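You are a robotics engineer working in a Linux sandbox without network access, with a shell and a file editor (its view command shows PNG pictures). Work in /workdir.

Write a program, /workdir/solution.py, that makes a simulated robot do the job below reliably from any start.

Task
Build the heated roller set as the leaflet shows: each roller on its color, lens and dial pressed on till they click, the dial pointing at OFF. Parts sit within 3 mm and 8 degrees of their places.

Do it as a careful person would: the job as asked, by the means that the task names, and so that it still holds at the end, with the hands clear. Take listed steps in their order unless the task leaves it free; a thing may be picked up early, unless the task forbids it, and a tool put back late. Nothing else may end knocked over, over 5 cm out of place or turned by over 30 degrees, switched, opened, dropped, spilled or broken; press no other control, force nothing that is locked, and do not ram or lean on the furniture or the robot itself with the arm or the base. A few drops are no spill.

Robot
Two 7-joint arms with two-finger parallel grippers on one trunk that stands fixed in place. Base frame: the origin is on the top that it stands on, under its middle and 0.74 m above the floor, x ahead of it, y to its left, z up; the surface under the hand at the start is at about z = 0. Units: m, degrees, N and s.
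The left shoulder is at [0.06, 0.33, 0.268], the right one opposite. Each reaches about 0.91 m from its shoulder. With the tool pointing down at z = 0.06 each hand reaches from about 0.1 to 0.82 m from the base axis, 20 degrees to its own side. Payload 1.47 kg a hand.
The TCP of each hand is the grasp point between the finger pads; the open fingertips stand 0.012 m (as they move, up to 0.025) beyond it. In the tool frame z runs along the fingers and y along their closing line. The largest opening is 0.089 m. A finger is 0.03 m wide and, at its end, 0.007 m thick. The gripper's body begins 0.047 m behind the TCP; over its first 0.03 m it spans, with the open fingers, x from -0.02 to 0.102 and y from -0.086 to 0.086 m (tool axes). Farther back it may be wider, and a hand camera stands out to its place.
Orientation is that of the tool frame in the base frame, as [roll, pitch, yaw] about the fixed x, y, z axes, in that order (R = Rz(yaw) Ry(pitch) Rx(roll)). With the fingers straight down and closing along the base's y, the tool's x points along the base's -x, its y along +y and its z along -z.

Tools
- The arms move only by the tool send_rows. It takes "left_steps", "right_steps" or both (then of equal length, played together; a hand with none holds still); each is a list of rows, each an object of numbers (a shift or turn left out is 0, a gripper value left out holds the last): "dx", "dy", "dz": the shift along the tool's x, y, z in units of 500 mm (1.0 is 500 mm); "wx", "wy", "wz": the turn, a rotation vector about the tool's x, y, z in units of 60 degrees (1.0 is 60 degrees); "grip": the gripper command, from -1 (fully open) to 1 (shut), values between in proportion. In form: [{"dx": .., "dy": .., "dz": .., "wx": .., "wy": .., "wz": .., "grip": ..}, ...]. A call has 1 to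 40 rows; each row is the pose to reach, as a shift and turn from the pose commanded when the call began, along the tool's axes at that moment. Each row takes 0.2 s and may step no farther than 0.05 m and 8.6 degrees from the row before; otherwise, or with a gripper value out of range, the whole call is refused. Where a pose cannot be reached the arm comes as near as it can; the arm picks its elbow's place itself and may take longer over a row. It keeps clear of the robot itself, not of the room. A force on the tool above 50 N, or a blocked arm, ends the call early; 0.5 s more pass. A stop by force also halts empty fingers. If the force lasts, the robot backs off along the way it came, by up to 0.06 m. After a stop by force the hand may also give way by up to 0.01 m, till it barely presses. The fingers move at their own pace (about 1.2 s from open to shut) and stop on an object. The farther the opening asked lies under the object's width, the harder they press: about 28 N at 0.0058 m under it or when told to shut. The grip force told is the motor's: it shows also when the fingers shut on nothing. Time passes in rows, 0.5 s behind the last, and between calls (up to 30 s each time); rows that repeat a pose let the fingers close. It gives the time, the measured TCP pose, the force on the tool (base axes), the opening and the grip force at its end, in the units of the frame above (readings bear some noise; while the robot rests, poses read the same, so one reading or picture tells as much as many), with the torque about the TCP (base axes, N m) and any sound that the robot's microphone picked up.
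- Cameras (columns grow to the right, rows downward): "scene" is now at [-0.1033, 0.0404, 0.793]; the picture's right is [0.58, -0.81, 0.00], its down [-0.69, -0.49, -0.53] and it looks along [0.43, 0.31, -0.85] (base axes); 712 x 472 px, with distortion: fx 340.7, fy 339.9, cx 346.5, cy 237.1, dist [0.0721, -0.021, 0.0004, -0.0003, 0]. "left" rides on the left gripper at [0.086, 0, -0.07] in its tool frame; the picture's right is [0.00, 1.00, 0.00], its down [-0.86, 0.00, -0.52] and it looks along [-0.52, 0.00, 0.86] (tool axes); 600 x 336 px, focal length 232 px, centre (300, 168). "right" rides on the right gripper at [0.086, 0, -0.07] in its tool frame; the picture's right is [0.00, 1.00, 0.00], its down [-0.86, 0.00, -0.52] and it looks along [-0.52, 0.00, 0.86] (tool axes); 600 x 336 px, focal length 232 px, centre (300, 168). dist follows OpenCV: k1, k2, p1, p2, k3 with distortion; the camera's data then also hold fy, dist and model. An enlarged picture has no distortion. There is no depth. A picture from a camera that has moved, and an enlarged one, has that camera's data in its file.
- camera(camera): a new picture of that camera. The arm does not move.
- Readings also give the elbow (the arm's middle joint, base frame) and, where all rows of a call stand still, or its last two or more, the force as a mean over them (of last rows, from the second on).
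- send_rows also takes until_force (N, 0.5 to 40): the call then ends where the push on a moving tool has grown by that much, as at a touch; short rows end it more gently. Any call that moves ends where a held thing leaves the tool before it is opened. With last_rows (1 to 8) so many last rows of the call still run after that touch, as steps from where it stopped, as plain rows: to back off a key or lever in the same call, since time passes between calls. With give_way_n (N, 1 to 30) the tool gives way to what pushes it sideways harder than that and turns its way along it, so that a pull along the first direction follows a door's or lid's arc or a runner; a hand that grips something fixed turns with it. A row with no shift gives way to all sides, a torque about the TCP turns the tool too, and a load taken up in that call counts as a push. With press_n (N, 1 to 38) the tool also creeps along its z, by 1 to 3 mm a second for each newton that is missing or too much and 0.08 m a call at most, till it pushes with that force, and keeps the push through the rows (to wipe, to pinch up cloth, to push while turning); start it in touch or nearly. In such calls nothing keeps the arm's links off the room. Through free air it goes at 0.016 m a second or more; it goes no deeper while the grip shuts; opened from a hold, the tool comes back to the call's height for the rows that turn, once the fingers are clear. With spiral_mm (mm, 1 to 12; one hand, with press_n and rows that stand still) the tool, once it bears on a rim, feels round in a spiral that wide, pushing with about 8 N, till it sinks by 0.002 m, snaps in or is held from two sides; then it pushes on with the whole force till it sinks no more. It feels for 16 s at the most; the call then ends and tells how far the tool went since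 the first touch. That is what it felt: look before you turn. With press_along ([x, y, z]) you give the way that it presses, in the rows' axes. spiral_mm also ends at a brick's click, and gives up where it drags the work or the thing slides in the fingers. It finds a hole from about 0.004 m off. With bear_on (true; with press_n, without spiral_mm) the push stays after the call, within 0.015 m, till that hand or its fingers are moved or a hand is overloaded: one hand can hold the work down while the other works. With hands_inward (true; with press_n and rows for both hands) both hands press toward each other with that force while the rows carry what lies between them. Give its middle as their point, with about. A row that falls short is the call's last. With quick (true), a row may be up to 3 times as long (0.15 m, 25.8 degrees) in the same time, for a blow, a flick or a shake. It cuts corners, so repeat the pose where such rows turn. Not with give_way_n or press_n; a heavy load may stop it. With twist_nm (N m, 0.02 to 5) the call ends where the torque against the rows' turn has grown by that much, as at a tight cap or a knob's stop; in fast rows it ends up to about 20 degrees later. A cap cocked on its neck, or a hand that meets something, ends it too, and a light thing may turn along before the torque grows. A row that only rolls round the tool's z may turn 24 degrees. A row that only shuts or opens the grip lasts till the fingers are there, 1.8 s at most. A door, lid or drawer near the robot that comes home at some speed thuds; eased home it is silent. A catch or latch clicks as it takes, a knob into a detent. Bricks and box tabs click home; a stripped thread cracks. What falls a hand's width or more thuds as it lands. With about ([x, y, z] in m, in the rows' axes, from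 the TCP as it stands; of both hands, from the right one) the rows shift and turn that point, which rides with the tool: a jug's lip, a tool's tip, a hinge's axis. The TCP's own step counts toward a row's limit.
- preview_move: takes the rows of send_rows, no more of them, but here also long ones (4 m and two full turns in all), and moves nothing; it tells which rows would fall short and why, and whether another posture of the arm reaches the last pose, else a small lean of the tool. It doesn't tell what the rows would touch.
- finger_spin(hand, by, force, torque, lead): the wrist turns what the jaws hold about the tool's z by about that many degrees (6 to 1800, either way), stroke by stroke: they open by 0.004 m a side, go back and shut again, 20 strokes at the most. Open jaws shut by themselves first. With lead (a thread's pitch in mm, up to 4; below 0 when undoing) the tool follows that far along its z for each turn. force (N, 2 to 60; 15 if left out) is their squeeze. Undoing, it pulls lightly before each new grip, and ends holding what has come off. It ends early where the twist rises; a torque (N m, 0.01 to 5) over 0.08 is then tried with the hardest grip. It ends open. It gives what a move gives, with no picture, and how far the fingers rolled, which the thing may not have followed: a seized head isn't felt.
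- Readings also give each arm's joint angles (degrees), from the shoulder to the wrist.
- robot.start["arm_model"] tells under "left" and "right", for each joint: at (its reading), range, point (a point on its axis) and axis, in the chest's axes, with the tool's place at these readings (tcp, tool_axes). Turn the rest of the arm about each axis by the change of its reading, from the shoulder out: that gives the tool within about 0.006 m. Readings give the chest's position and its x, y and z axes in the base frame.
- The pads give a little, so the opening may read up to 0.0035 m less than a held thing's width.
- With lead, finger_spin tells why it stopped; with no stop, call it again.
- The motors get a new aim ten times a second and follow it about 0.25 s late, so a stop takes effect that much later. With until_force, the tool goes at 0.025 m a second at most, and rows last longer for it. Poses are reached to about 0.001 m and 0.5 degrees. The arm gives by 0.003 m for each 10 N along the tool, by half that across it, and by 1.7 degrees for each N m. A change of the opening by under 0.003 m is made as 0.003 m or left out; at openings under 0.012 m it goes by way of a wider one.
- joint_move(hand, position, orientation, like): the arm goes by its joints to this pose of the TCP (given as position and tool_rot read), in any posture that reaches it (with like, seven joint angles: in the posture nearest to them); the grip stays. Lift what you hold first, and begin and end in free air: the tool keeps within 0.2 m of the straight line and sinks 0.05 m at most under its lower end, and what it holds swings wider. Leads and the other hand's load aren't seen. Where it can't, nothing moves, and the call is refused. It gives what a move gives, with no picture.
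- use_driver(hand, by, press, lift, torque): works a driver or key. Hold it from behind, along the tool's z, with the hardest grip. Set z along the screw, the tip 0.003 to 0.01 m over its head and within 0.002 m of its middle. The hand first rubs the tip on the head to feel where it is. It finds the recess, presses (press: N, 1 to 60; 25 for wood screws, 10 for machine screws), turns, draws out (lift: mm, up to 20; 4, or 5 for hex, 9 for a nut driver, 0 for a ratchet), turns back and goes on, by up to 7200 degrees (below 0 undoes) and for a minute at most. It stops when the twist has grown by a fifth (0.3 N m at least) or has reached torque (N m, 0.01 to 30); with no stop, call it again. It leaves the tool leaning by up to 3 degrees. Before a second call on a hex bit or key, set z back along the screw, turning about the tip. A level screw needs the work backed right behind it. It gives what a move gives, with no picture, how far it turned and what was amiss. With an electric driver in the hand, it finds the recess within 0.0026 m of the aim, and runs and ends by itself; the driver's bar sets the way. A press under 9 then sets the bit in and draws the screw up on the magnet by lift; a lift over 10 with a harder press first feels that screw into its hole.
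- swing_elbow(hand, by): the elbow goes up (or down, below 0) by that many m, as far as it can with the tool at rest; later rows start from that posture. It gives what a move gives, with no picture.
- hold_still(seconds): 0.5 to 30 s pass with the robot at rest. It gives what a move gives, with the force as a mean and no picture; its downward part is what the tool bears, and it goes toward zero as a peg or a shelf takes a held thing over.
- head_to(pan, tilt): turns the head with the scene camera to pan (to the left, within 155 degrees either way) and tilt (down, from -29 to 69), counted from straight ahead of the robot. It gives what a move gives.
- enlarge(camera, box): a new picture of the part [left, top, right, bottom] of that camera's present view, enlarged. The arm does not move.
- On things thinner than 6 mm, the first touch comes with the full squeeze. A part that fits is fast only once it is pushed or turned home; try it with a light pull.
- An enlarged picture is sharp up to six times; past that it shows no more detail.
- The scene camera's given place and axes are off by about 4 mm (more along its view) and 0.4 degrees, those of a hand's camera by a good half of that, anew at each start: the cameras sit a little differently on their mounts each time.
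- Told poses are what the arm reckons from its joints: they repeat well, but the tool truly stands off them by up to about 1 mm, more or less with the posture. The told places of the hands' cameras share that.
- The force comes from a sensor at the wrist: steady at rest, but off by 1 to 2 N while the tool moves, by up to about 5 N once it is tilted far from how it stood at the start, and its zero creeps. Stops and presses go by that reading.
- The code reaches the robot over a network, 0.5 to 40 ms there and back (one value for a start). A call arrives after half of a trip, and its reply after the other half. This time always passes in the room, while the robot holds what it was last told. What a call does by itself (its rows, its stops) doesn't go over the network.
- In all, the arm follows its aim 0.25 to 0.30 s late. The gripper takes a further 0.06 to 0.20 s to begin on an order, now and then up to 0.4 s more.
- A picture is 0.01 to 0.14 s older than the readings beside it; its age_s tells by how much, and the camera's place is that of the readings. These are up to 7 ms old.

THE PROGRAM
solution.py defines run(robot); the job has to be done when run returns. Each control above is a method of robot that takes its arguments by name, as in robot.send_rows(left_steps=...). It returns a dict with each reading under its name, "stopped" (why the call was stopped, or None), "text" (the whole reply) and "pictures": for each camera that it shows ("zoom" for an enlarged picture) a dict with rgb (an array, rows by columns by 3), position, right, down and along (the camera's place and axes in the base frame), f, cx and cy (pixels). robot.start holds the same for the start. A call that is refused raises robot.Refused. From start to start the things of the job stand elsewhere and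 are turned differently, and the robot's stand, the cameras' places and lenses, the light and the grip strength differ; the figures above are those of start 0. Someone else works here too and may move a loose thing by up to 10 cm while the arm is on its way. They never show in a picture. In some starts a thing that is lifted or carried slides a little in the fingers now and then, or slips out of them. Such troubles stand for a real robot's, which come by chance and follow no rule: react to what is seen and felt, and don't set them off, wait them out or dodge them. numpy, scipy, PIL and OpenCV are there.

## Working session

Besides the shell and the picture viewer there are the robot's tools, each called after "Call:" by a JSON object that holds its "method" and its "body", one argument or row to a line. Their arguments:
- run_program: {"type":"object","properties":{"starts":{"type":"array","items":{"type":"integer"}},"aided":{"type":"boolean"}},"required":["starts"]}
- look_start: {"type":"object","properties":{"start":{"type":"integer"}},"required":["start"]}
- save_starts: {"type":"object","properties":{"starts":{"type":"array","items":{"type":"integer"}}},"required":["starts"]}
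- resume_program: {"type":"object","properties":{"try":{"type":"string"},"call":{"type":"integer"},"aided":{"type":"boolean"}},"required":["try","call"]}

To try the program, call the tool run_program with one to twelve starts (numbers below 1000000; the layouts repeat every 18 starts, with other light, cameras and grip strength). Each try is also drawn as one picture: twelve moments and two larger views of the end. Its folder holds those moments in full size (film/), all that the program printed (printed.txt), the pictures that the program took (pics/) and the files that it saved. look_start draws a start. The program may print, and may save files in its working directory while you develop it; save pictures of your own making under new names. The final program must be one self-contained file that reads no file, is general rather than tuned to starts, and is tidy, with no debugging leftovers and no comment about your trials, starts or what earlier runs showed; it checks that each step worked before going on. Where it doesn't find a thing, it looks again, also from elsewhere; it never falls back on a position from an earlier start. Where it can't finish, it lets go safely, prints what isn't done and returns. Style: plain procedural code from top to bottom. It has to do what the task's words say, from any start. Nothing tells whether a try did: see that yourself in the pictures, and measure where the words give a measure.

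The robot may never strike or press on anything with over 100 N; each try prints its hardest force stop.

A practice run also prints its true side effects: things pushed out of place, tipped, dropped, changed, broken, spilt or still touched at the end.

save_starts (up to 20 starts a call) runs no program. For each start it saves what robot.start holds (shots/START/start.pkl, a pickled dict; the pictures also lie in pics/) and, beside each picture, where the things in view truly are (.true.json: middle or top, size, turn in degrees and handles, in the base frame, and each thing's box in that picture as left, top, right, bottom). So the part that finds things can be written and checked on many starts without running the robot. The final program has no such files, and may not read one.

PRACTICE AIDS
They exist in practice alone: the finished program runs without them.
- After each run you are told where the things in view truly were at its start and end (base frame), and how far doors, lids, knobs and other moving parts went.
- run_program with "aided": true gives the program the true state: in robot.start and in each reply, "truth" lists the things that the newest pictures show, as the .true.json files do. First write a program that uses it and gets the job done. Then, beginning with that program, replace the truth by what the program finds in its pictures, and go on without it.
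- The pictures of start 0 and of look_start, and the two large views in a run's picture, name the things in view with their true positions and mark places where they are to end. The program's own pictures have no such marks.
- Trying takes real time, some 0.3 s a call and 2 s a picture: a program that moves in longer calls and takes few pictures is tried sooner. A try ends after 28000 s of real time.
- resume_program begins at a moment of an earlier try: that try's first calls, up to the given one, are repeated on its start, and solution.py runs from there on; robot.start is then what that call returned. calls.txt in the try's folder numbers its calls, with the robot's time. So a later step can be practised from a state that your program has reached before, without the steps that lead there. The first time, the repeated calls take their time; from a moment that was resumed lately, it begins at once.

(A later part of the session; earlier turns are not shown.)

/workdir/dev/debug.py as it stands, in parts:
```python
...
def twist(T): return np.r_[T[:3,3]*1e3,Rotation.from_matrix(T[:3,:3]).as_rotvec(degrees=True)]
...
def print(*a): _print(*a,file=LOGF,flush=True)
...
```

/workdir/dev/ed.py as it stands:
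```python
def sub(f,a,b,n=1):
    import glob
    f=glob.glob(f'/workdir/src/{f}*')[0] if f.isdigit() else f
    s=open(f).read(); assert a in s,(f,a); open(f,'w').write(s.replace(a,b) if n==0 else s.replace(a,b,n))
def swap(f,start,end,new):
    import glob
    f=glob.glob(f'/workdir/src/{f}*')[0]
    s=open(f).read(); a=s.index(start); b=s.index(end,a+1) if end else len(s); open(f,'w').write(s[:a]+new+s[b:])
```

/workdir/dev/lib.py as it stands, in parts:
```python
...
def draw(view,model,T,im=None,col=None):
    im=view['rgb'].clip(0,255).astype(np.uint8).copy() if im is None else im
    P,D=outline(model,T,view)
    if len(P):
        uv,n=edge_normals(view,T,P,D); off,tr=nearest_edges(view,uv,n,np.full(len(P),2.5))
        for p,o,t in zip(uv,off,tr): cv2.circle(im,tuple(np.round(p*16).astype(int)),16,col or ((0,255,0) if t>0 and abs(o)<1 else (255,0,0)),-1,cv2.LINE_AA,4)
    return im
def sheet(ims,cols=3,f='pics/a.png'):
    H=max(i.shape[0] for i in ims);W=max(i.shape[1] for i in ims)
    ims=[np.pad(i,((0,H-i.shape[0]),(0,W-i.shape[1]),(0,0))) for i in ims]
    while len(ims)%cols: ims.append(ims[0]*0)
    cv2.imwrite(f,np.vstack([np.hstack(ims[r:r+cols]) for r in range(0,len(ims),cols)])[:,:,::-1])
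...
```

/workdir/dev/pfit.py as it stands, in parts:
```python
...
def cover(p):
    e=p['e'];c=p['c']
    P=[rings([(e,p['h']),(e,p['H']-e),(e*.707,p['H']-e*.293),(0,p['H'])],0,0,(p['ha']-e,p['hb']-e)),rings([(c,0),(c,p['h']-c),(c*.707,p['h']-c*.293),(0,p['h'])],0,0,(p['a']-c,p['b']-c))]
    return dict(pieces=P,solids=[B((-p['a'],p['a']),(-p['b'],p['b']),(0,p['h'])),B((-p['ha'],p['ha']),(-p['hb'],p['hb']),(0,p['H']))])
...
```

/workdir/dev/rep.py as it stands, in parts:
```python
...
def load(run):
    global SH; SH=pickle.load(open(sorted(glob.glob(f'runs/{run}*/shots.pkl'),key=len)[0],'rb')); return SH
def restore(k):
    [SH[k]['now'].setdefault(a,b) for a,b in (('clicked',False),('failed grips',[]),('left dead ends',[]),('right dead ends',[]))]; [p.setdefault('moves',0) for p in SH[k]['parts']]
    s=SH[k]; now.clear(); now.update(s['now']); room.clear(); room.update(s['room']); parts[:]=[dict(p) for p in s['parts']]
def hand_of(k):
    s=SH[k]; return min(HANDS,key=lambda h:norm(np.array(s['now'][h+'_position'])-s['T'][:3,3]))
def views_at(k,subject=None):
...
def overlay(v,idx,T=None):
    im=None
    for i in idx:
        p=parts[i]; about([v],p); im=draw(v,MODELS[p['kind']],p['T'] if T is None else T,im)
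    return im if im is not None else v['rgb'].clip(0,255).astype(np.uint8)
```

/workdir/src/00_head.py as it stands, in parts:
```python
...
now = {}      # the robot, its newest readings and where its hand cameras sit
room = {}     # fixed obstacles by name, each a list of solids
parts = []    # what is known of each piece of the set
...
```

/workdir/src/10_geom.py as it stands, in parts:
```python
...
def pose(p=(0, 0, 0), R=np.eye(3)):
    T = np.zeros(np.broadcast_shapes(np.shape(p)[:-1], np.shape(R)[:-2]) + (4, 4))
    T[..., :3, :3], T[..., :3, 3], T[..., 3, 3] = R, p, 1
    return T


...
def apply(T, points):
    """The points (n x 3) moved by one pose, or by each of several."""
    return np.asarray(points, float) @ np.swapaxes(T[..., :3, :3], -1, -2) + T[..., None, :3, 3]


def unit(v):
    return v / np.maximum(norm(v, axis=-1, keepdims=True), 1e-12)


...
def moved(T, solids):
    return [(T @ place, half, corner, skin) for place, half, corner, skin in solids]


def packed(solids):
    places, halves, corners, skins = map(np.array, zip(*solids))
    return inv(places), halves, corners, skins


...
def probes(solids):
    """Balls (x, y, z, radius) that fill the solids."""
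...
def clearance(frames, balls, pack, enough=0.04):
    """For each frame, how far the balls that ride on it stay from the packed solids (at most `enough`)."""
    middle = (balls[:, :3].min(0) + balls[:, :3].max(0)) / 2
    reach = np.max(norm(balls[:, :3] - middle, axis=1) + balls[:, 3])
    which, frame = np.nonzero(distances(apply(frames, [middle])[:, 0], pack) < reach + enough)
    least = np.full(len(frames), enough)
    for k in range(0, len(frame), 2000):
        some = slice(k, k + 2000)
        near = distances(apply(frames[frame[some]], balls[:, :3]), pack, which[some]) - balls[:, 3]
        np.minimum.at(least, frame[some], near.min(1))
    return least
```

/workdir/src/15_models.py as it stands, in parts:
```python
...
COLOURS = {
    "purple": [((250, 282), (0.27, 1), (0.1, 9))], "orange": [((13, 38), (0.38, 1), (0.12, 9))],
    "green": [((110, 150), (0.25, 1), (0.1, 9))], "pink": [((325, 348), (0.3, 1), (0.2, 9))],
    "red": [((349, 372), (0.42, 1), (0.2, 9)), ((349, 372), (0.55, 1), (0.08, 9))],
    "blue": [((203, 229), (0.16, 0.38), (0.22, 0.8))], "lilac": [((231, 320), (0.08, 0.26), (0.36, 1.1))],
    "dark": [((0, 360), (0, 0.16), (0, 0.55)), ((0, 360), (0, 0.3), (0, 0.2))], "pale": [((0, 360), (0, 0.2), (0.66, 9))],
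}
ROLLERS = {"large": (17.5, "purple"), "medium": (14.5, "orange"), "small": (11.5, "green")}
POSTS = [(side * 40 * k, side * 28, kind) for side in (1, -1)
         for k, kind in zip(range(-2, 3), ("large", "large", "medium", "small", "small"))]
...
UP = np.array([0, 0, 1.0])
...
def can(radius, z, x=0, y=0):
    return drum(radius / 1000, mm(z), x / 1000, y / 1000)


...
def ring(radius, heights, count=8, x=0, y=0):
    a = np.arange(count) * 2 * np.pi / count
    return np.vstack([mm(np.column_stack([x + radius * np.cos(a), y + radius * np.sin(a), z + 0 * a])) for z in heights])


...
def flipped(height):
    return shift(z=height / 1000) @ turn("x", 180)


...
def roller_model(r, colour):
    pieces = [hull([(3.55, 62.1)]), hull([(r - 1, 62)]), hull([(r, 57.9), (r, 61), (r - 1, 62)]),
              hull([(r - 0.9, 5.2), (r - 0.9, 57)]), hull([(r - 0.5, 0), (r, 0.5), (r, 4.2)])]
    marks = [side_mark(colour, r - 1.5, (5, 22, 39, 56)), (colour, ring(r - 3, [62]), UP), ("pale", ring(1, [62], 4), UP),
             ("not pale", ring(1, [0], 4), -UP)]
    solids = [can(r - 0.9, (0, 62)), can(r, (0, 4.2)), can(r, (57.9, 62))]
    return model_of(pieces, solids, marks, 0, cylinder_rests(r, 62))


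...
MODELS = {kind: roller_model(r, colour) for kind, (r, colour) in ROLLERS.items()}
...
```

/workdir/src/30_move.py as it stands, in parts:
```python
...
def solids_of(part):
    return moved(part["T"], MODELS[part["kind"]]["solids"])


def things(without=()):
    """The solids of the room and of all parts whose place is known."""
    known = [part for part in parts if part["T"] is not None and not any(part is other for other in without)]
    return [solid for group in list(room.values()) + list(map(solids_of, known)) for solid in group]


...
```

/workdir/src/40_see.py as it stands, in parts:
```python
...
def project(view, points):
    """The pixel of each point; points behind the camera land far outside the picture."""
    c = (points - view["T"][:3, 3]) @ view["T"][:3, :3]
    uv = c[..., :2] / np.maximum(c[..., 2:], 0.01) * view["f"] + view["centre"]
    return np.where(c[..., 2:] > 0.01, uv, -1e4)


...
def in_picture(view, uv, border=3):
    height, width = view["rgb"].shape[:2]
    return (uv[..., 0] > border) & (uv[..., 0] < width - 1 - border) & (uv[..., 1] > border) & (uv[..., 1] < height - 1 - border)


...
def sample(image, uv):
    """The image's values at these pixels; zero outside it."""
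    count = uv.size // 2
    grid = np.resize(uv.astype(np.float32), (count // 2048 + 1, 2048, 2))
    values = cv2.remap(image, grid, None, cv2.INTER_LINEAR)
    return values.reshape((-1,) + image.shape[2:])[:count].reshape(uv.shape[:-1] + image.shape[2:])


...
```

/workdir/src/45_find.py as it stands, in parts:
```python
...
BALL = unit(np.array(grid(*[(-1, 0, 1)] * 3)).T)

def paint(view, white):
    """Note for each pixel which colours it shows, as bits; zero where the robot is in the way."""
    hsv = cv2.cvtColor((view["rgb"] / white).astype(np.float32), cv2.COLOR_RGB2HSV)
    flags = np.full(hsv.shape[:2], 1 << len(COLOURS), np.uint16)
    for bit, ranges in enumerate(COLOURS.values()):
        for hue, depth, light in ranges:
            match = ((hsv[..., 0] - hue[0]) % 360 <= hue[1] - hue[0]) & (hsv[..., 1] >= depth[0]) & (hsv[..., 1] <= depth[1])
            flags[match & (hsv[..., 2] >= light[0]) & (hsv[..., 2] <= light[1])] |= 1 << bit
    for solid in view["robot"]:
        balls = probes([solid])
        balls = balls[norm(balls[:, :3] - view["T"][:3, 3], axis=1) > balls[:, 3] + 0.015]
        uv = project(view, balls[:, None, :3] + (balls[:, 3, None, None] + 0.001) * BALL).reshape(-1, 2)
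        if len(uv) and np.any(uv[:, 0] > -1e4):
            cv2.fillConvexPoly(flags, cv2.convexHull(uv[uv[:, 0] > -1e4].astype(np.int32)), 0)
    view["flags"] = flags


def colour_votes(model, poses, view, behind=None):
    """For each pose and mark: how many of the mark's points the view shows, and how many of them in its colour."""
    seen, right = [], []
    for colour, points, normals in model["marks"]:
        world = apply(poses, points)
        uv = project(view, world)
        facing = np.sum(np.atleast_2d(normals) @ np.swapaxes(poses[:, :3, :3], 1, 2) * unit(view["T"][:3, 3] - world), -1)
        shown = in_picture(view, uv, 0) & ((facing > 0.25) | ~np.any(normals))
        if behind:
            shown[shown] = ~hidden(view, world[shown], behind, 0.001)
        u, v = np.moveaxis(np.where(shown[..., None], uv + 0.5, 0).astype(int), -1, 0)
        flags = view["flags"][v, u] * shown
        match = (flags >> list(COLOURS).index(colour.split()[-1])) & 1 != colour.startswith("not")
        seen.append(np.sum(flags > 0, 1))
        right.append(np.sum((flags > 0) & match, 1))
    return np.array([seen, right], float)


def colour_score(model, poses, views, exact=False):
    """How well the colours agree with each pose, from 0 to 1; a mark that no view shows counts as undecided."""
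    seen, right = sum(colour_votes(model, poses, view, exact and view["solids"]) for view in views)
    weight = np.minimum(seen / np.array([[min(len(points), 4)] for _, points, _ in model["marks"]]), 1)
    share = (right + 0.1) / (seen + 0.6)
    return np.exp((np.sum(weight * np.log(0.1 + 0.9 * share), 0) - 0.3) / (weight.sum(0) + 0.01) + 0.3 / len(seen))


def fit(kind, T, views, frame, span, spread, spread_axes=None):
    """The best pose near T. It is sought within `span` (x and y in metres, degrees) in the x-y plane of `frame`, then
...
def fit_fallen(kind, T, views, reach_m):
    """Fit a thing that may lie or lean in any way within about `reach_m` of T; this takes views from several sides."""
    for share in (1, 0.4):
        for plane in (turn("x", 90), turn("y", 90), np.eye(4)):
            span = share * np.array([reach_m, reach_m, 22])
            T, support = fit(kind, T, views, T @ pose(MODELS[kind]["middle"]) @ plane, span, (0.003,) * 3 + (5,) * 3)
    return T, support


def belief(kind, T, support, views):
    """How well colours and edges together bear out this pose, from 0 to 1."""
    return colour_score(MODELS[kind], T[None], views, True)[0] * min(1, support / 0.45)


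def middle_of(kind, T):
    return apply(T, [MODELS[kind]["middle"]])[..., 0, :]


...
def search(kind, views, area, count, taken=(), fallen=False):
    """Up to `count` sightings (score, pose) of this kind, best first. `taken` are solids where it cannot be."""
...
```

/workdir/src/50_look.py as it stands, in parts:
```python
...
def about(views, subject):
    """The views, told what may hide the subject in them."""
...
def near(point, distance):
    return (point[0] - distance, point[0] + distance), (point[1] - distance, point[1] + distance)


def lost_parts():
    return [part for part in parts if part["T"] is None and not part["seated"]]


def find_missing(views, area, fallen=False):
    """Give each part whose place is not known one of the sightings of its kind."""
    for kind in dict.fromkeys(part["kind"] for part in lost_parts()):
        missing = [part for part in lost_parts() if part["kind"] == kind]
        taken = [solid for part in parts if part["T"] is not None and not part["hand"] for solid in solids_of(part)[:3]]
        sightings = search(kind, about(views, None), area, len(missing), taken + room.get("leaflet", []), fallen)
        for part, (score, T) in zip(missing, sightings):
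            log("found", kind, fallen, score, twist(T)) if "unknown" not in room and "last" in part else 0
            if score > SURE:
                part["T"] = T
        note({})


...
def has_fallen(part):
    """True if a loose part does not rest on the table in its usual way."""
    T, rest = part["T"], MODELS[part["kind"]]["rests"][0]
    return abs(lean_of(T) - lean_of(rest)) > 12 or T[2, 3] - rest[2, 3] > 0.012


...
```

View /workdir/pics/a.png

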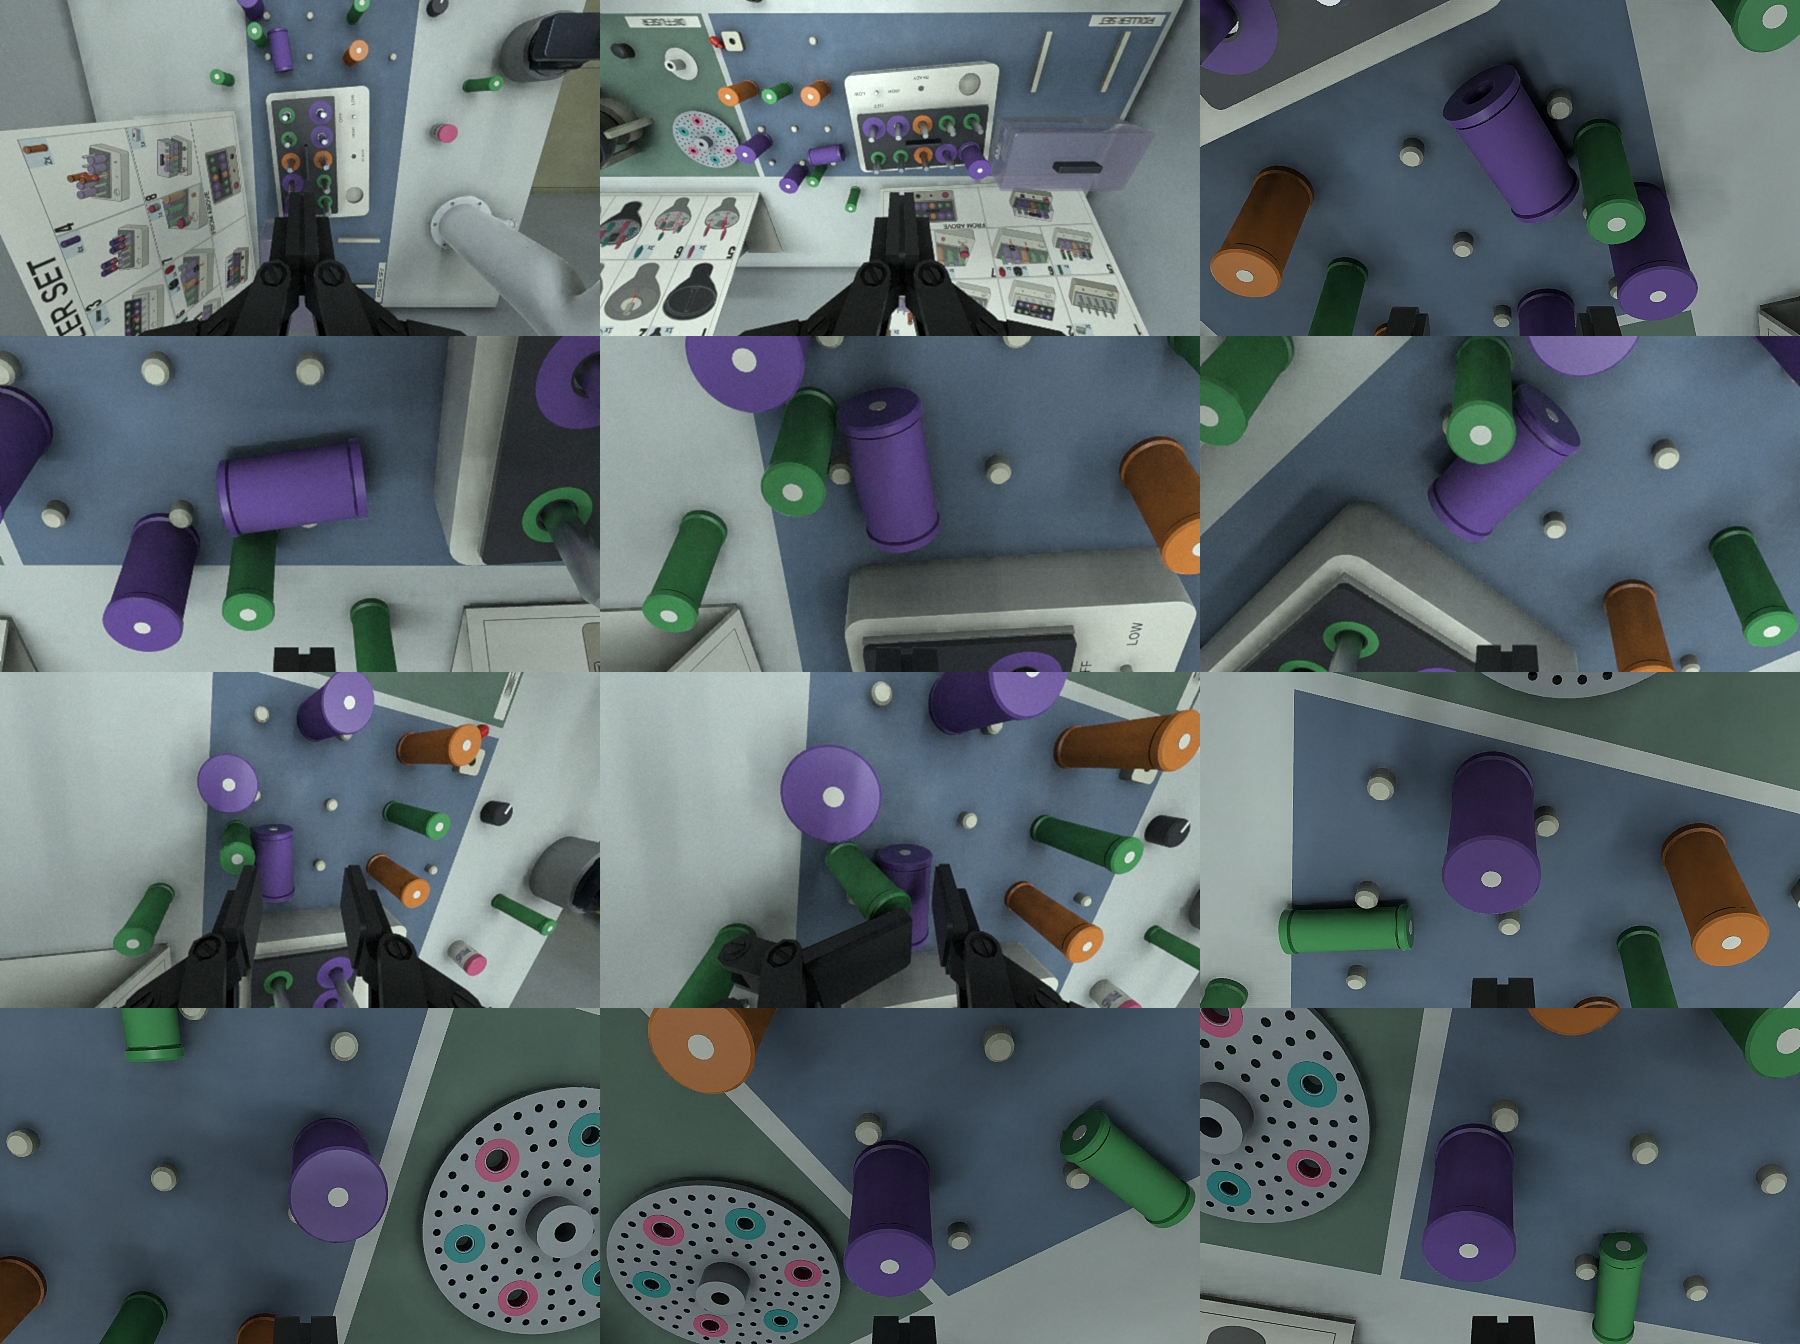

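```bash
cd /workdir && export OMP_NUM_THREADS=1 OPENBLAS_NUM_THREADS=1 && python - <<'E'
exec(open('dev/rep.py').read())
load('033_start11')
for t in truth(11): print(t['kind'],np.round(np.array(t['centre'])*1e3))
for k in (15,27,29,37,39,48):
    restore(k); print(k,[(i,None if p['T'] is None else (p['T'][:3,3]*1e3).round().astype(int).tolist()) for i,p in enumerate(parts) if p['kind'] in ('large','small')])
ims=[]
for k in (9,18,25,27,29,37):
    v=views_at(k)[0]; ims.append(overlay(v,[i for i,p in enumerate(parts) if p['T'] is not None and p['kind'] in ROLLERS]))
sheet(ims,3)
E
```

```text
dial [174. -67.   9.]
lens [ 239. -142.    7.]
large [356. -55.  31.]
large [ 407. -122.   31.]
large [473. -65.  31.]
large [641. -38.  31.]
medium [ 309. -115.   31.]
medium [309.   9.  31.]
tub [135. 137.  18.]
cover [417. 433.  50.]
deck [270. 433.  20.]
heater [360. 181.  50.]
small [92. 56. 31.]
small [309. -53.  31.]
small [429.  -9.  31.]
small [526.  45.  31.]
15 [(2, [642, -39, 0]), (3, [357, -56, 0]), (4, [473, -66, 0]), (5, [407, -124, 0]), (8, [526, 45, 0]), (9, [92, 54, 0]), (10, [429, -10, 0]), (11, [310, -55, 0])]
27 [(2, [407, 265, 52]), (3, None), (4, [473, -66, 0]), (5, [407, -124, 0]), (8, [526, 45, 0]), (9, [92, 54, 0]), (10, [429, -10, 0]), (11, [310, -55, 0])]
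29 [(2, [407, 265, 52]), (3, [423, 0, 68]), (4, [473, -66, 0]), (5, [407, -124, 0]), (8, [526, 45, 0]), (9, [92, 54, 0]), (10, [525, 47, 0]), (11, [310, -55, 0])]
37 [(2, [407, 265, 52]), (3, [437, -29, 24]), (4, [473, -66, 0]), (5, [407, -124, 0]), (8, [526, 45, 0]), (9, [92, 54, 0]), (10, [525, 47, 0]), (11, [310, -55, 0])]
39 [(2, [407, 265, 52]), (3, None), (4, [473, -66, 0]), (5, [407, -124, 0]), (8, [526, 45, 0]), (9, [92, 54, 0]), (10, [525, 47, 0]), (11, [310, -55, 0])]
48 [(2, [407, 265, 52]), (3, [410, 225, 53]), (4, [473, -66, 0]), (5, [407, -124, 0]), (8, [526, 45, 0]), (9, [92, 54, 0]), (10, [525, 47, 0]), (11, [310, -55, 0])]
```

View /workdir/pics/a.png

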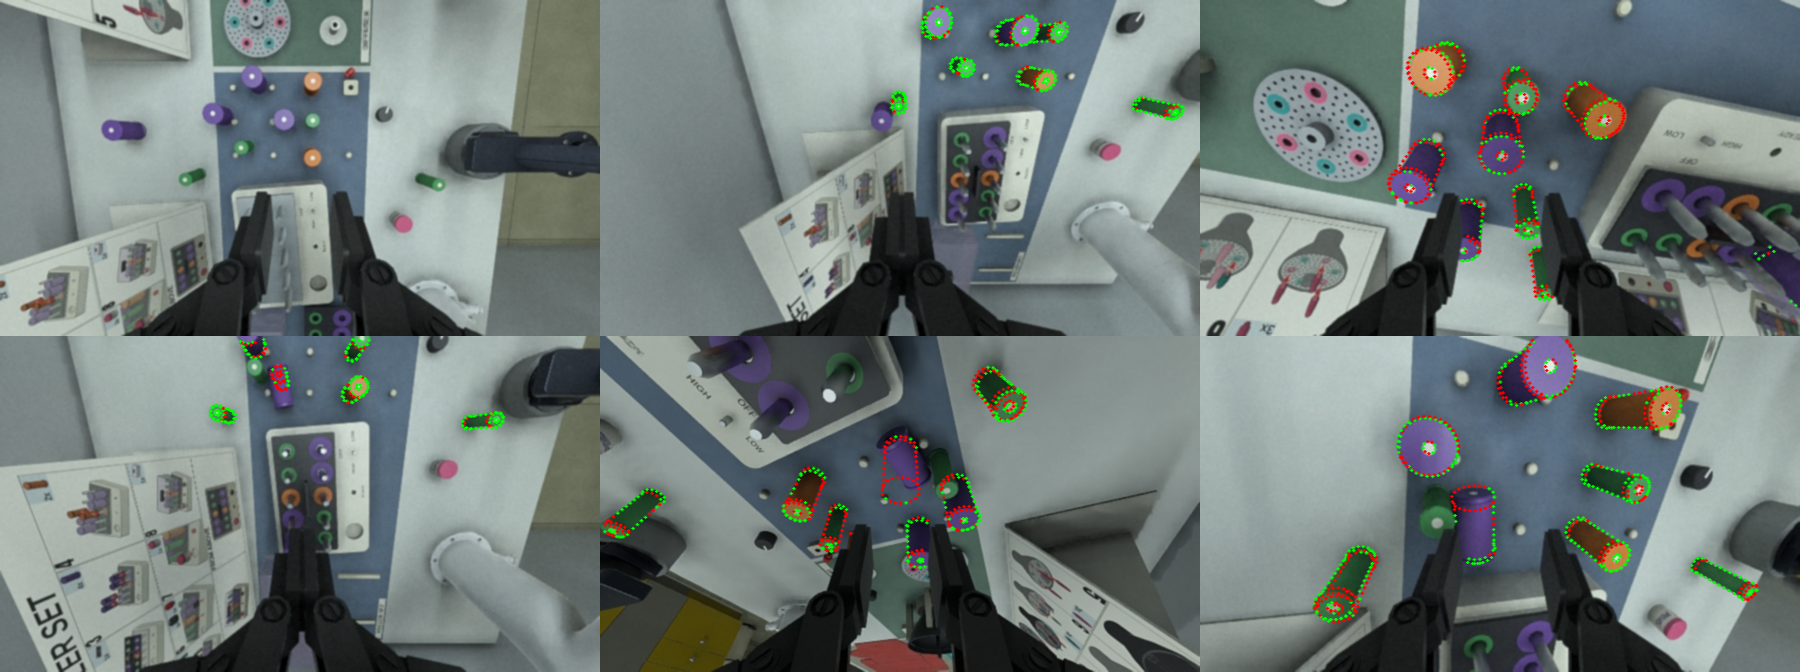

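```bash
cd /workdir && export OMP_NUM_THREADS=1 OPENBLAS_NUM_THREADS=1 && python - <<'E'
exec(open('dev/lib.py').read())
s=MODELS['small']['solids']
print(clearance(np.eye(4)[None],probes(s),packed(s),0), clearance(np.eye(4)[None],probes(s),packed(s),0.0))
E
grep -n -B3 -A6 -E "no longer between|left the tool" runs/02[0-9]_*/log.txt runs/030_*/log.txt runs/03[12]_*/log.txt 2>/dev/null | cut -c1-170 | head -60; grep -l -E "left the tool" runs/*/printed.txt runs/*/calls.txt 2>/dev/null
```

```text
[0] [-0.011]
runs/029_start12/log.txt-14-    [93] sight large roller [ 0.33 -0.41  0.01 -0.    0.    0.15] 0.6022 0.9372
runs/029_start12/log.txt-15-    [95] sight large roller [-0.39 -0.38 -0.05 -0.01  0.01 -0.23] 0.6116 0.9382
runs/029_start12/log.txt-16-    [100] closed 0.0344 0.035 [-0.1, 0.0, 0.2]
runs/029_start12/log.txt:17:    [105] STOP stopped (left hand): the held thing left the tool
runs/029_start12/log.txt-18-    [105] SOUND 'thud' ['heard: thud']
runs/029_start12/log.txt-19-    [105] joint_move off [ -8.52 -30.31   2.5  149.14   1.35  61.09 -69.  ] [-13.3 -22.9  36.5 143.1  16.5  56.4 -84.5]
runs/029_start12/log.txt:20:    [105] STOP stopped (left hand): the held thing left the tool
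runs/029_start12/log.txt-21-    [105] SOUND 'thud' ['heard: thud']
runs/029_start12/log.txt:22:the large roller is no longer between the fingers
runs/029_start12/log.txt-23-    [109] plan large roller left seat 77 [ 27. -37.   1. 153.   0.  63. -93.] [  0.     0.    61.34 180.     0.     0.  ]
runs/029_start12/log.txt-24-    [114] sight large roller [-5.07 -0.6   0.02  0.   -0.01  0.16] 0.1596 0.2521
runs/029_start12/log.txt-25-things round the large roller are not as they were
runs/029_start12/log.txt-26-    [116] plan large roller left seat 144 [ -8. -22.  67. 139.  26.  53. -63.] [  0.     0.    61.34 180.     0.     0.  ]
runs/029_start12/log.txt-27-    [121] sight large roller [ 0.16 -0.8   0.   -0.   -0.   -0.01] 0.5914 0.9346
runs/029_start12/log.txt-28-    [122] sight large roller [ 0.11  0.14 -0.07 -0.01  0.   -0.16] 0.5868 0.4808
--
runs/030_start9/log.txt-64-    [236] sight medium roller [-0.66  1.16  0.02 -0.    0.    0.01] 0.6429 0.9382
runs/030_start9/log.txt-65-    [238] sight medium roller [ 0.12  0.18 -0.14  0.01 -0.02  0.27] 0.6909 0.4794
runs/030_start9/log.txt-66-    [242] closed 0.0288 0.029 [0.0, 0.1, 0.1]
runs/030_start9/log.txt:67:    [247] STOP stopped (left hand): the held thing left the tool
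runs/030_start9/log.txt-68-    [247] SOUND 'thud' ['heard: thud']
runs/030_start9/log.txt:69:    [247] STOP stopped (left hand): the held thing left the tool
runs/030_start9/log.txt-70-    [247] SOUND 'thud' ['heard: thud']
runs/030_start9/log.txt:71:the medium roller is no longer between the fingers
runs/030_start9/log.txt-72-    [251] plan medium roller left seat 236 [ 50. -41.   4. 165.   3.  57. -39.] [  0.     0.    61.72 180.     0.     0.  ]
runs/030_start9/log.txt-73-    [256] sight medium roller [-0.55  0.37  0.03  0.   -0.    0.15] 0.5952 0.9382
runs/030_start9/log.txt-74-    [258] sight medium roller [ 0.39  0.11 -0.07 -0.    0.    0.09] 0.6667 0.4794
runs/030_start9/log.txt-75-    [262] closed 0.0288 0.029 [-0.2, 0.0, 0.3]
runs/030_start9/log.txt-76-    [269] held medium roller [ 0.43 -0.03 -0.51 -0.   -1.22  0.  ] 0.6535
runs/030_start9/log.txt-77-    [269] heater [-0.24 -0.06  0.21  0.02  0.01 -0.01] 0.8193
```

```bash
cd /workdir && export OMP_NUM_THREADS=1 OPENBLAS_NUM_THREADS=1 && sed -i 's/least = np.full(len(frames), enough)/least = np.full(len(frames), float(enough))/' src/10_geom.py && python - <<'E'
exec(open('dev/rep.py').read())
def hsv_at(v,P):
    rgb=v['rgb']; white=now[hand_of(k)+' tint']*np.percentile((SH[k]['shot']['rgb']/now[hand_of(k)+' tint']).min(2),90)
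    c=sample(rgb,project(v,P)).mean(0)/white
    return cv2.cvtColor(c.astype(np.float32)[None,None],cv2.COLOR_RGB2HSV)[0,0]
load('033_start11')
restore(69); T=parts[4]['T'] if parts[4]['T'] is not None else None
print([ (i,twist(p['T'])) for i,p in enumerate(parts) if p['kind']=='large' and p['T'] is not None])
i=[i for i,p in enumerate(parts) if p['kind']=='large' and not p['seated'] and has_fallen(p)][0]; T=parts[i]['T']
ims=[]
for k in (61,63,65,67,69,70):
    vs=views_at(k,i); v=vs[-1]
    for name,z,n in (('top',62,1),('bottom',0,-1)):
        P=apply(T,ring(0.7,[z],4)); f=n*T[:3,2]@unit(v['T'][:3,3]-P[0])
        if f>0.2: print(k,name,round(f,2),hsv_at(vs[0],P),hsv_at(v,P),hsv_at(v,apply(T,ring(11,[z],8))))
    ims.append(draw(v,MODELS['large'],T))
sheet(ims,3)
for k in (17,20,26,43):
    restore(k); 
    vs=views_at(k)
    for p in parts:
        if p['kind'] in ROLLERS and p['T'] is not None and not p['seated']:
            P=apply(p['T'],ring(0.7,[62],4))
            if in_picture(vs[0],project(vs[0],P)).all(): print(k,p['kind'],hsv_at(vs[0],P),end='; ')
    print()
E
```

```text
[(2, array([406.912, 264.8  ,  52.283,  -0.195,  -0.309, -85.372])), (3, array([410.14 , 224.931,  52.512,  -0.195,  -0.309, -85.372])), (4, array([422.734, -27.896,  16.723, -78.981,  59.962,  74.504])), (5, array([ 406.792, -123.617,   -0.002,    0.003,   -0.005,   -0.086]))]
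65 bottom 0.44 [210.931   0.067   0.463] [165.39    0.042   0.464] [252.043   0.488   0.293]
69 bottom 0.39 [218.363   0.065   0.507] [218.363   0.065   0.507] [250.994   0.468   0.324]
70 bottom 0.55 [178.165   0.048   0.482] [178.165   0.048   0.482] [254.321   0.505   0.315]
17 large [42.01   0.039  0.741]; 
20 large [36.986  0.02   0.721]; 20 small [21.833  0.025  1.011]; 
26 large [49.035  0.043  0.813]; 26 large [286.074   0.032   1.34 ]; 26 large [324.673   0.018   1.343]; 26 medium [21.311  0.046  1.14 ]; 26 medium [14.2    0.022  1.392]; 26 small [78.258  0.021  1.216]; 26 small [42.882  0.019  1.173]; 
43 large [102.405   0.02    0.565]; 43 large [126.252   0.011   0.567]; 43 large [351.184   0.019   1.299]; 43 medium [18.719  0.103  1.266]; 43 small [60.12   0.022  0.749]; 43 small [112.234   0.037   1.018]; 43 small [115.522   0.039   1.139]; 
```

View /workdir/pics/a.png

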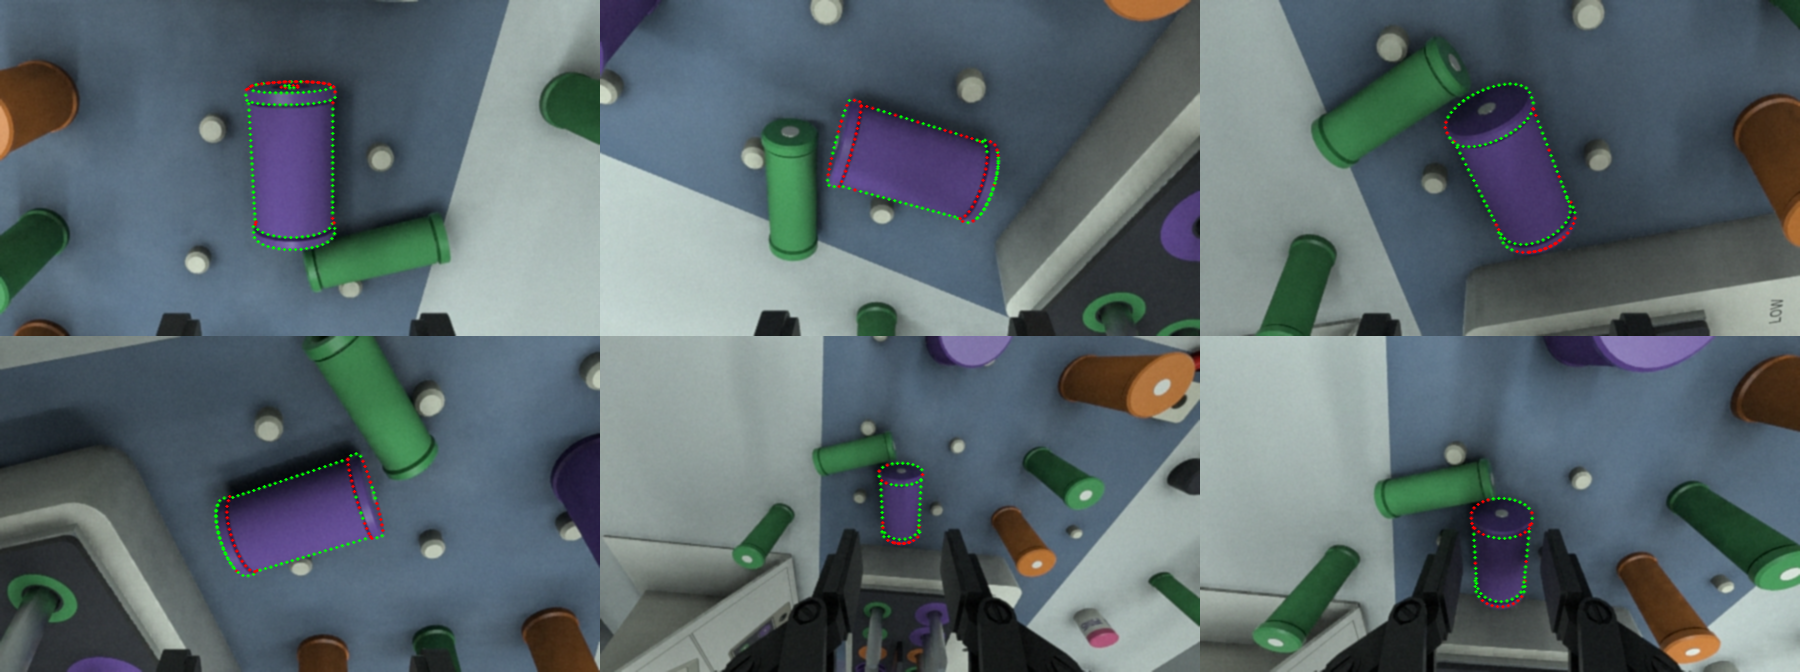

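```bash
cd /workdir && export OMP_NUM_THREADS=1 OPENBLAS_NUM_THREADS=1 && python - <<'E'
exec(open('dev/rep.py').read())
load('033_start11')
ims=[]
for k,b in ((30,(220,50,380,140)),(62,(210,50,370,140))):
    ims.append(cv2.resize((255*(SH[k]['shot']['rgb'][b[1]:b[3],b[0]:b[2]]/255.)**0.6).astype(np.uint8),None,fx=3.75,fy=3.75,interpolation=cv2.INTER_CUBIC))
k=29; vs=views_at(29); v=vs[1]
white=now['left tint']*np.percentile((SH[k]['shot']['rgb']/now['left tint']).min(2),90)
for uv in ((278,95),(272,98),(283,92),(276,90),(260,103),(298,80)):
    print(uv,cv2.cvtColor((v['rgb'][uv[1],uv[0]]/white).astype(np.float32)[None,None],cv2.COLOR_RGB2HSV)[0,0], [c for b,c in enumerate(COLOURS) if v['flags'][uv[1],uv[0]]>>b&1])
for k in (72,74,102,104): ims.append(SH[k]['shot']['rgb'])
sheet(ims,3)
E
```

```text
(278, 95) [254.379   0.72    0.076] []
(272, 98) [251.723   0.653   0.101] ['purple']
(283, 92) [256.016   0.538   0.105] ['purple']
(276, 90) [258.957   0.469   0.203] ['purple']
(260, 103) [248.974   0.432   0.3  ] ['purple']
(298, 80) [251.369   0.468   0.273] ['purple']
```

View /workdir/pics/a.png

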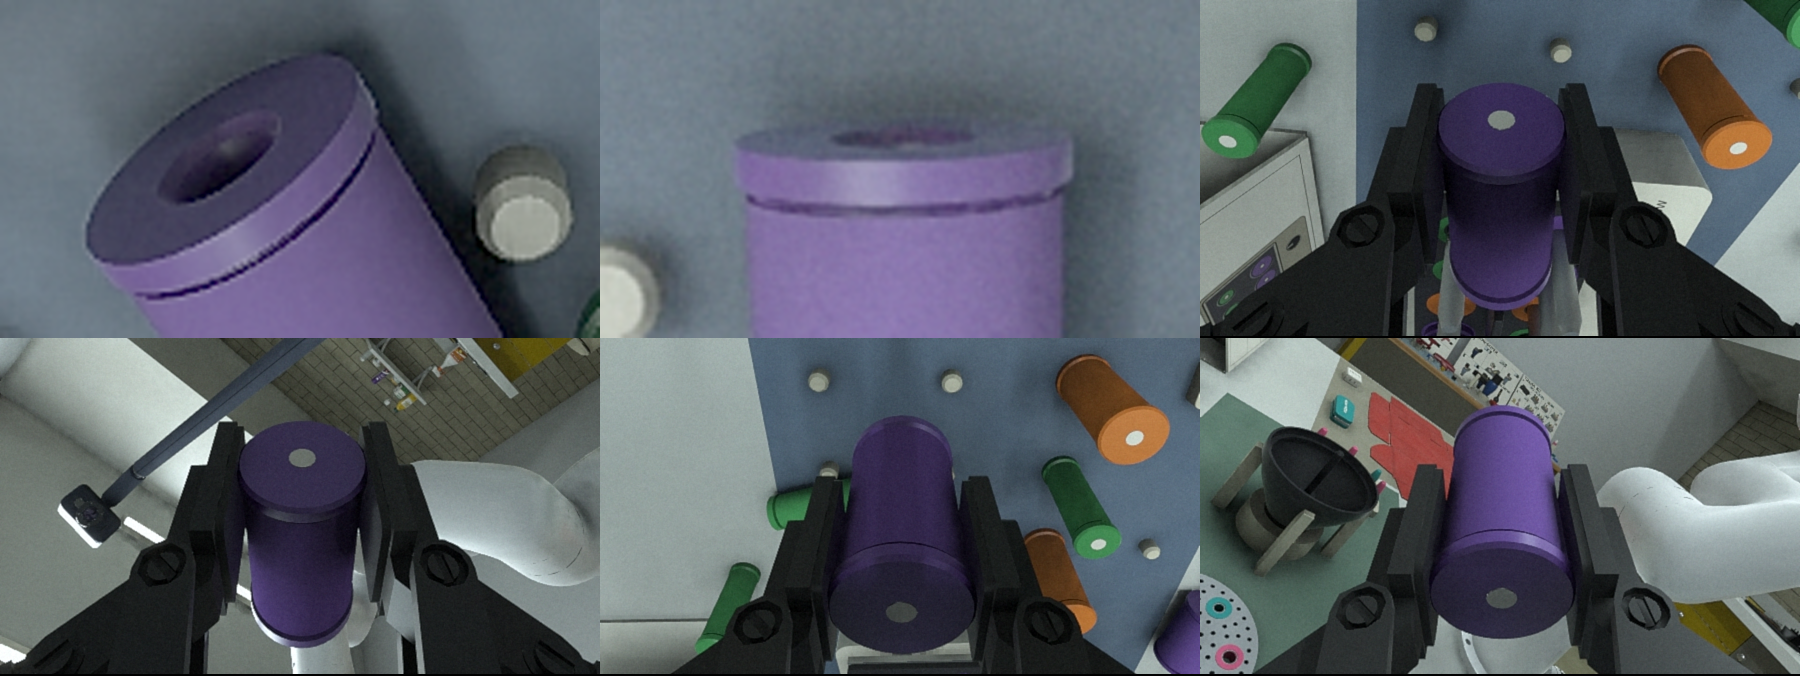

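```bash
cd /workdir && export OMP_NUM_THREADS=1 OPENBLAS_NUM_THREADS=1 && python - <<'E'
exec(open('dev/ed.py').read())
sub('15','''"pale": [((0, 360), (0, 0.2), (0.66, 9))],
''','''"pale": [((0, 360), (0, 0.2), (0.66, 9))],
    "grey": [((0, 360), (0, 0.22), (0.2, 9))],
''')
sub('15','''("pale", ring(1, [62], 4), UP),
             ("not pale", ring(1, [0], 4), -UP)]''','''("grey", ring(1, [62], 4), UP),
             ("not grey", ring(1, [0], 4), -UP)]''')
sub('45','''            T, support = fit(kind, T, views, T @ pose(MODELS[kind]["middle"]) @ plane, span, (0.003,) * 3 + (5,) * 3)
    return T, support
''','''            T, support = fit(kind, T, views, T @ pose(MODELS[kind]["middle"]) @ plane, span, (0.003,) * 3 + (5,) * 3)
    return right_way_round(kind, T, views), support


def right_way_round(kind, T, views):
    """A roller has the same outline end for end, but only its cap has a dot."""
    ways = np.array([T, T @ flipped(2000 * MODELS[kind]["middle"][2])])
    score = colour_score(MODELS[kind], ways, views, True)
    return ways[int(kind in ROLLERS and score[1] > score[0] + 0.1)]
''')
E
python dev/mkres.py 033_start13 | cut -c1-1300
cat > dev/t40.py <<'E'
exec(open('dev/rep.py').read())
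def trial(run,ks,fix=None,last=None):
    load(run); V=[]
    for k in ks: V+=views_at(k)
    if fix: fix()
    for kind in dict.fromkeys(p['kind'] for p in lost_parts()):
        t=time.process_time()
        taken = [solid for part in parts if part["T"] is not None and not part["hand"] for solid in solids_of(part)[:3]]
        p=[p for p in lost_parts() if p['kind']==kind][0]
        r=search(kind,about(V,None),near(p['last'][:2,3],0.3),3,taken+room['leaflet'],True)
        print(run,ks,kind,round(time.process_time()-t,1))
        for s,T in r: print('   ',round(s,2),(middle_of(kind,T)*1e3).round(),T[:3,2].round(2))
        p['T']=r[0][1]
    return V
E
cat > /tmp/t.py <<'E'
exec(open('dev/t40.py').read())
trial('033_start11',(27,28)); trial('033_start11',(49,50));trial('033_start11',(77,78)); trial('033_start11',(89,90))
E
python /tmp/t.py
```

```text
6:c16 t14.0 c ; 7:c19 t17.6 c ; 8:c22 t21.5 c ; 9:c25 t24.6 c ; 10:c29 t52.7 c ; 11:c31 t54.3 c ; 12:c42 t68.7 c deck; 13:c45 t71.3 c deck; 14:c48 t73.2 c deck; 15:c58 t86.7 c ; 16:c62 t91.7 c ; 17:c64 t93.3 c ; 18:c76 t109.5 c ; 19:c79 t112.9 c ; 20:c82 t121.6 c ; 22:c86 t124.9 c ; 24:c90 t130.6 c ; 26:c94 t133.2 c ; 28:c98 t145.0 c ; 29:c101 t148.1 c ; 30:c105 t157.2 c ; 31:c109 t161.5 c ; 32:c112 t164.8 c ; 33:c115 t173.4 c ; 35:c119 t177.2 c ; 37:c123 t183.0 c ; 39:c127 t185.7 c ; 41:c131 t197.9 c ; 42:c134 t201.4 c ; 43:c138 t208.5 c ; 44:c141 t212.2 c ; 45:c144 t216.0 c ; 46:c147 t221.3 c ; 48:c151 t224.2 c ; 50:c155 t227.6 c ; 52:c159 t233.3 c ; 54:c164 t248.0 c ; 55:c166 t249.7 c ; 56:c170 t257.9 c ; 58:c174 t263.5 c ; 60:c178 t266.0 c ; 62:c182 t269.7 c ; 64:c186 t283.4 c ; 65:c189 t286.8 c ; 66:c193 t295.4 c ; 67:c195 t297.1 c ; 68:c201 t304.0 c large; 70:c206 t311.4 c large; 72:c211 t315.9 c large; 73:c213 t317.5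 c large; 74:c225 t334.3 c large; 75:c228 t337.3 c large; 77:c238 t348.1 c large; 78:c241 t350.3 c large; 80:c252 t377.8 c large; 81:c255 t380.0 c large; 83:c266 t408.1 c large; 84:c269 t410.3 c large; 86:c283 t445.7 c large; 87:c288 t453.0 c large
033_start11 (27, 28) large 3.9
    0.78 [397. 216.  87.] [ 0.51  0.07 -0.86]
    0.53 [430.  13.   9.] [ 0.24 -0.06 -0.97]
    0.0 [429.  21.  45.] [ 0.06 -0.32 -0.95]
033_start11 (49, 50) large 3.8
    0.64 [420.   5.  22.] [-0.07  0.78 -0.62]
    0.57 [423. -20.  59.] [-0.06  0.24 -0.97]
    0.39 [409.  -0.  52.] [ 0.3   0.6  -0.74]
033_start11 (77, 78) large 3.9
    0.79 [191.  92.  31.] [-0.32  0.39 -0.87]
    0.47 [205.  76.  47.] [-0.62 -0.22 -0.75]
    0.32 [214.  92.  79.] [ 0.45 -0.31  0.83]
033_start11 (89, 90) large 3.7
    0.77 [185.  86.  15.] [-0.11 -0.99 -0.03]
    0.59 [367. 105.  83.] [-0.31 -0.11 -0.95]
    0.13 [ 416. -161.   -1.] [-0.64 -0.77  0.09]
```

```bash
cd /workdir && export OMP_NUM_THREADS=1 OPENBLAS_NUM_THREADS=1 && python - <<'E'
exec(open('dev/ed.py').read())
swap('45','def paint(view, white):','def colour_votes','''def silhouette(view, solids):
    """Which pixels the solids cover."""
    covered = np.zeros(view["rgb"].shape[:2], np.uint8)
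    for solid in solids:
        balls = probes([solid])
        balls = balls[norm(balls[:, :3] - view["T"][:3, 3], axis=1) > balls[:, 3] + 0.015]
        uv = project(view, balls[:, None, :3] + (balls[:, 3, None, None] + 0.001) * BALL).reshape(-1, 2)
        if len(uv) and np.any(uv[:, 0] > -1e4):
            cv2.fillConvexPoly(covered, cv2.convexHull(uv[uv[:, 0] > -1e4].astype(np.int32)), 1)
    return covered > 0


def paint(view, white):
    """Note for each pixel which colours it shows, as bits; zero where the robot is in the way."""
    hsv = cv2.cvtColor((view["rgb"] / white).astype(np.float32), cv2.COLOR_RGB2HSV)
    flags = np.full(hsv.shape[:2], 1 << len(COLOURS), np.uint16)
    for bit, ranges in enumerate(COLOURS.values()):
        for hue, depth, light in ranges:
            match = ((hsv[..., 0] - hue[0]) % 360 <= hue[1] - hue[0]) & (hsv[..., 1] >= depth[0]) & (hsv[..., 1] <= depth[1])
            flags[match & (hsv[..., 2] >= light[0]) & (hsv[..., 2] <= light[1])] |= 1 << bit
    view["flags"] = flags * ~silhouette(view, view["robot"])


def shows(flags, colour):
    return (flags >> list(COLOURS).index(colour)) & 1 > 0


''')
sub('45','''        match = (flags >> list(COLOURS).index(colour.split()[-1])) & 1 != colour.startswith("not")''','''        match = shows(flags, colour.split()[-1]) != colour.startswith("not")''')
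sub('50','''def find_missing(''','''def unexplained(views, kind):
    """The views without the patches in this kind's colour that belong to known things."""
    colour, known = MODELS[kind]["marks"][0][0], room["leaflet"] + room["other set"]
    for part in parts:
        if part["T"] is not None and part["kind"] == "deck":
            known += moved(part["T"], [can(ROLLERS[size][0] + 4, (0, 4), x, y) for x, y, size in POSTS if size == kind])
        if part["T"] is not None and MODELS[part["kind"]]["marks"][0][0] == colour:
            known += [solid[:3] + (0.003,) for solid in solids_of(part)]
    return [dict(view, flags=view["flags"] * ~(silhouette(view, known) & shows(view["flags"], colour))) for view in views]


def find_missing(''')
E
sed -i 's/r=search(kind,about(V,None),/r=search(kind,unexplained(about(V,None),kind),/' dev/t40.py
cat > /tmp/t.py <<'E'
exec(open('dev/t40.py').read())
trial('033_start11',(27,28)); trial('033_start11',(49,50));trial('033_start11',(77,78)); trial('033_start11',(89,90))
trial('033_start13',(18,19)); trial('033_start13',(28,29));trial('033_start13',(31,32)); trial('033_start13',(41,42)); V=trial('033_start13',(44,45))
ims=[]
for ks in ((18,19),(44,45)):
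  for k in ks:
    v=unexplained(views_at(k),'large')[0]; im=v['rgb'].copy(); im[v['flags']==0]*=0.3; im[shows(v['flags'],'purple')]=(255,0,255); ims+=[SH[k]['shot']['rgb'],im.astype(np.uint8)]
sheet(ims,2)
E
python /tmp/t.py
```

```text
033_start11 (27, 28) large 3.2
    0.53 [430.  13.   9.] [ 0.24 -0.06 -0.97]
    0.0 [429.  21.  45.] [ 0.06 -0.32 -0.95]
    0.0 [422.   6.  73.] [ 0.02 -0.58 -0.82]
033_start11 (49, 50) large 3.2
    0.76 [419.   1.  20.] [-0.14  0.98 -0.16]
    0.38 [421.  -6.  43.] [ 0.08 -0.17 -0.98]
    0.33 [425.  21.  52.] [-0.21 -0.1  -0.97]
033_start11 (77, 78) large 3.2
    0.85 [187.  84.  20.] [-0.23 -0.93 -0.28]
    0.64 [204.  91.  66.] [-0.29  0.36 -0.89]
    0.49 [195.  91.  42.] [ 0.28 -0.35  0.89]
033_start11 (89, 90) large 3.0
    0.84 [183.  85.  13.] [-0.32  0.77 -0.55]
    0.49 [202. 100.  10.] [-0.99  0.05 -0.1 ]
    0.44 [199.  76.  44.] [-1.    0.09  0.04]
033_start13 (18, 19) large 3.3
    0.6 [346. 134.  -5.] [ 0.13  0.29 -0.95]
    0.34 [332. 135.  71.] [ 0.16 -0.16 -0.98]
    0.33 [311. 140.  56.] [ 0.52 -0.04 -0.85]
033_start13 (28, 29) large 3.4
    0.77 [329. 135.  11.] [ 0.42 -0.88  0.23]
    0.52 [328. 149.  41.] [-0.08 -0.2  -0.98]
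    0.51 [345. 148.  82.] [-0.01 -0.54 -0.84]
033_start13 (31, 32) large 3.3
    0.64 [329. 150.  13.] [ 0.3   0.   -0.95]
    0.55 [317. 146.  53.] [ 0.24  0.23 -0.94]
    0.0 [322. 115.  31.] [ 0.55  0.27 -0.79]
033_start13 (41, 42) large 3.2
    0.75 [330. 141.  21.] [ 0.42 -0.88  0.24]
    0.61 [332. 148.  43.] [-0.25  0.03 -0.97]
    0.48 [345. 151.  78.] [-0.14 -0.48 -0.87]
033_start13 (44, 45) large 3.2
    0.73 [336. 142.  27.] [ 0.14 -0.6  -0.78]
    0.71 [336. 160.  68.] [-0.19 -0.15 -0.97]
    0.53 [334. 132.  53.] [-0.07 -0.11 -0.99]
```

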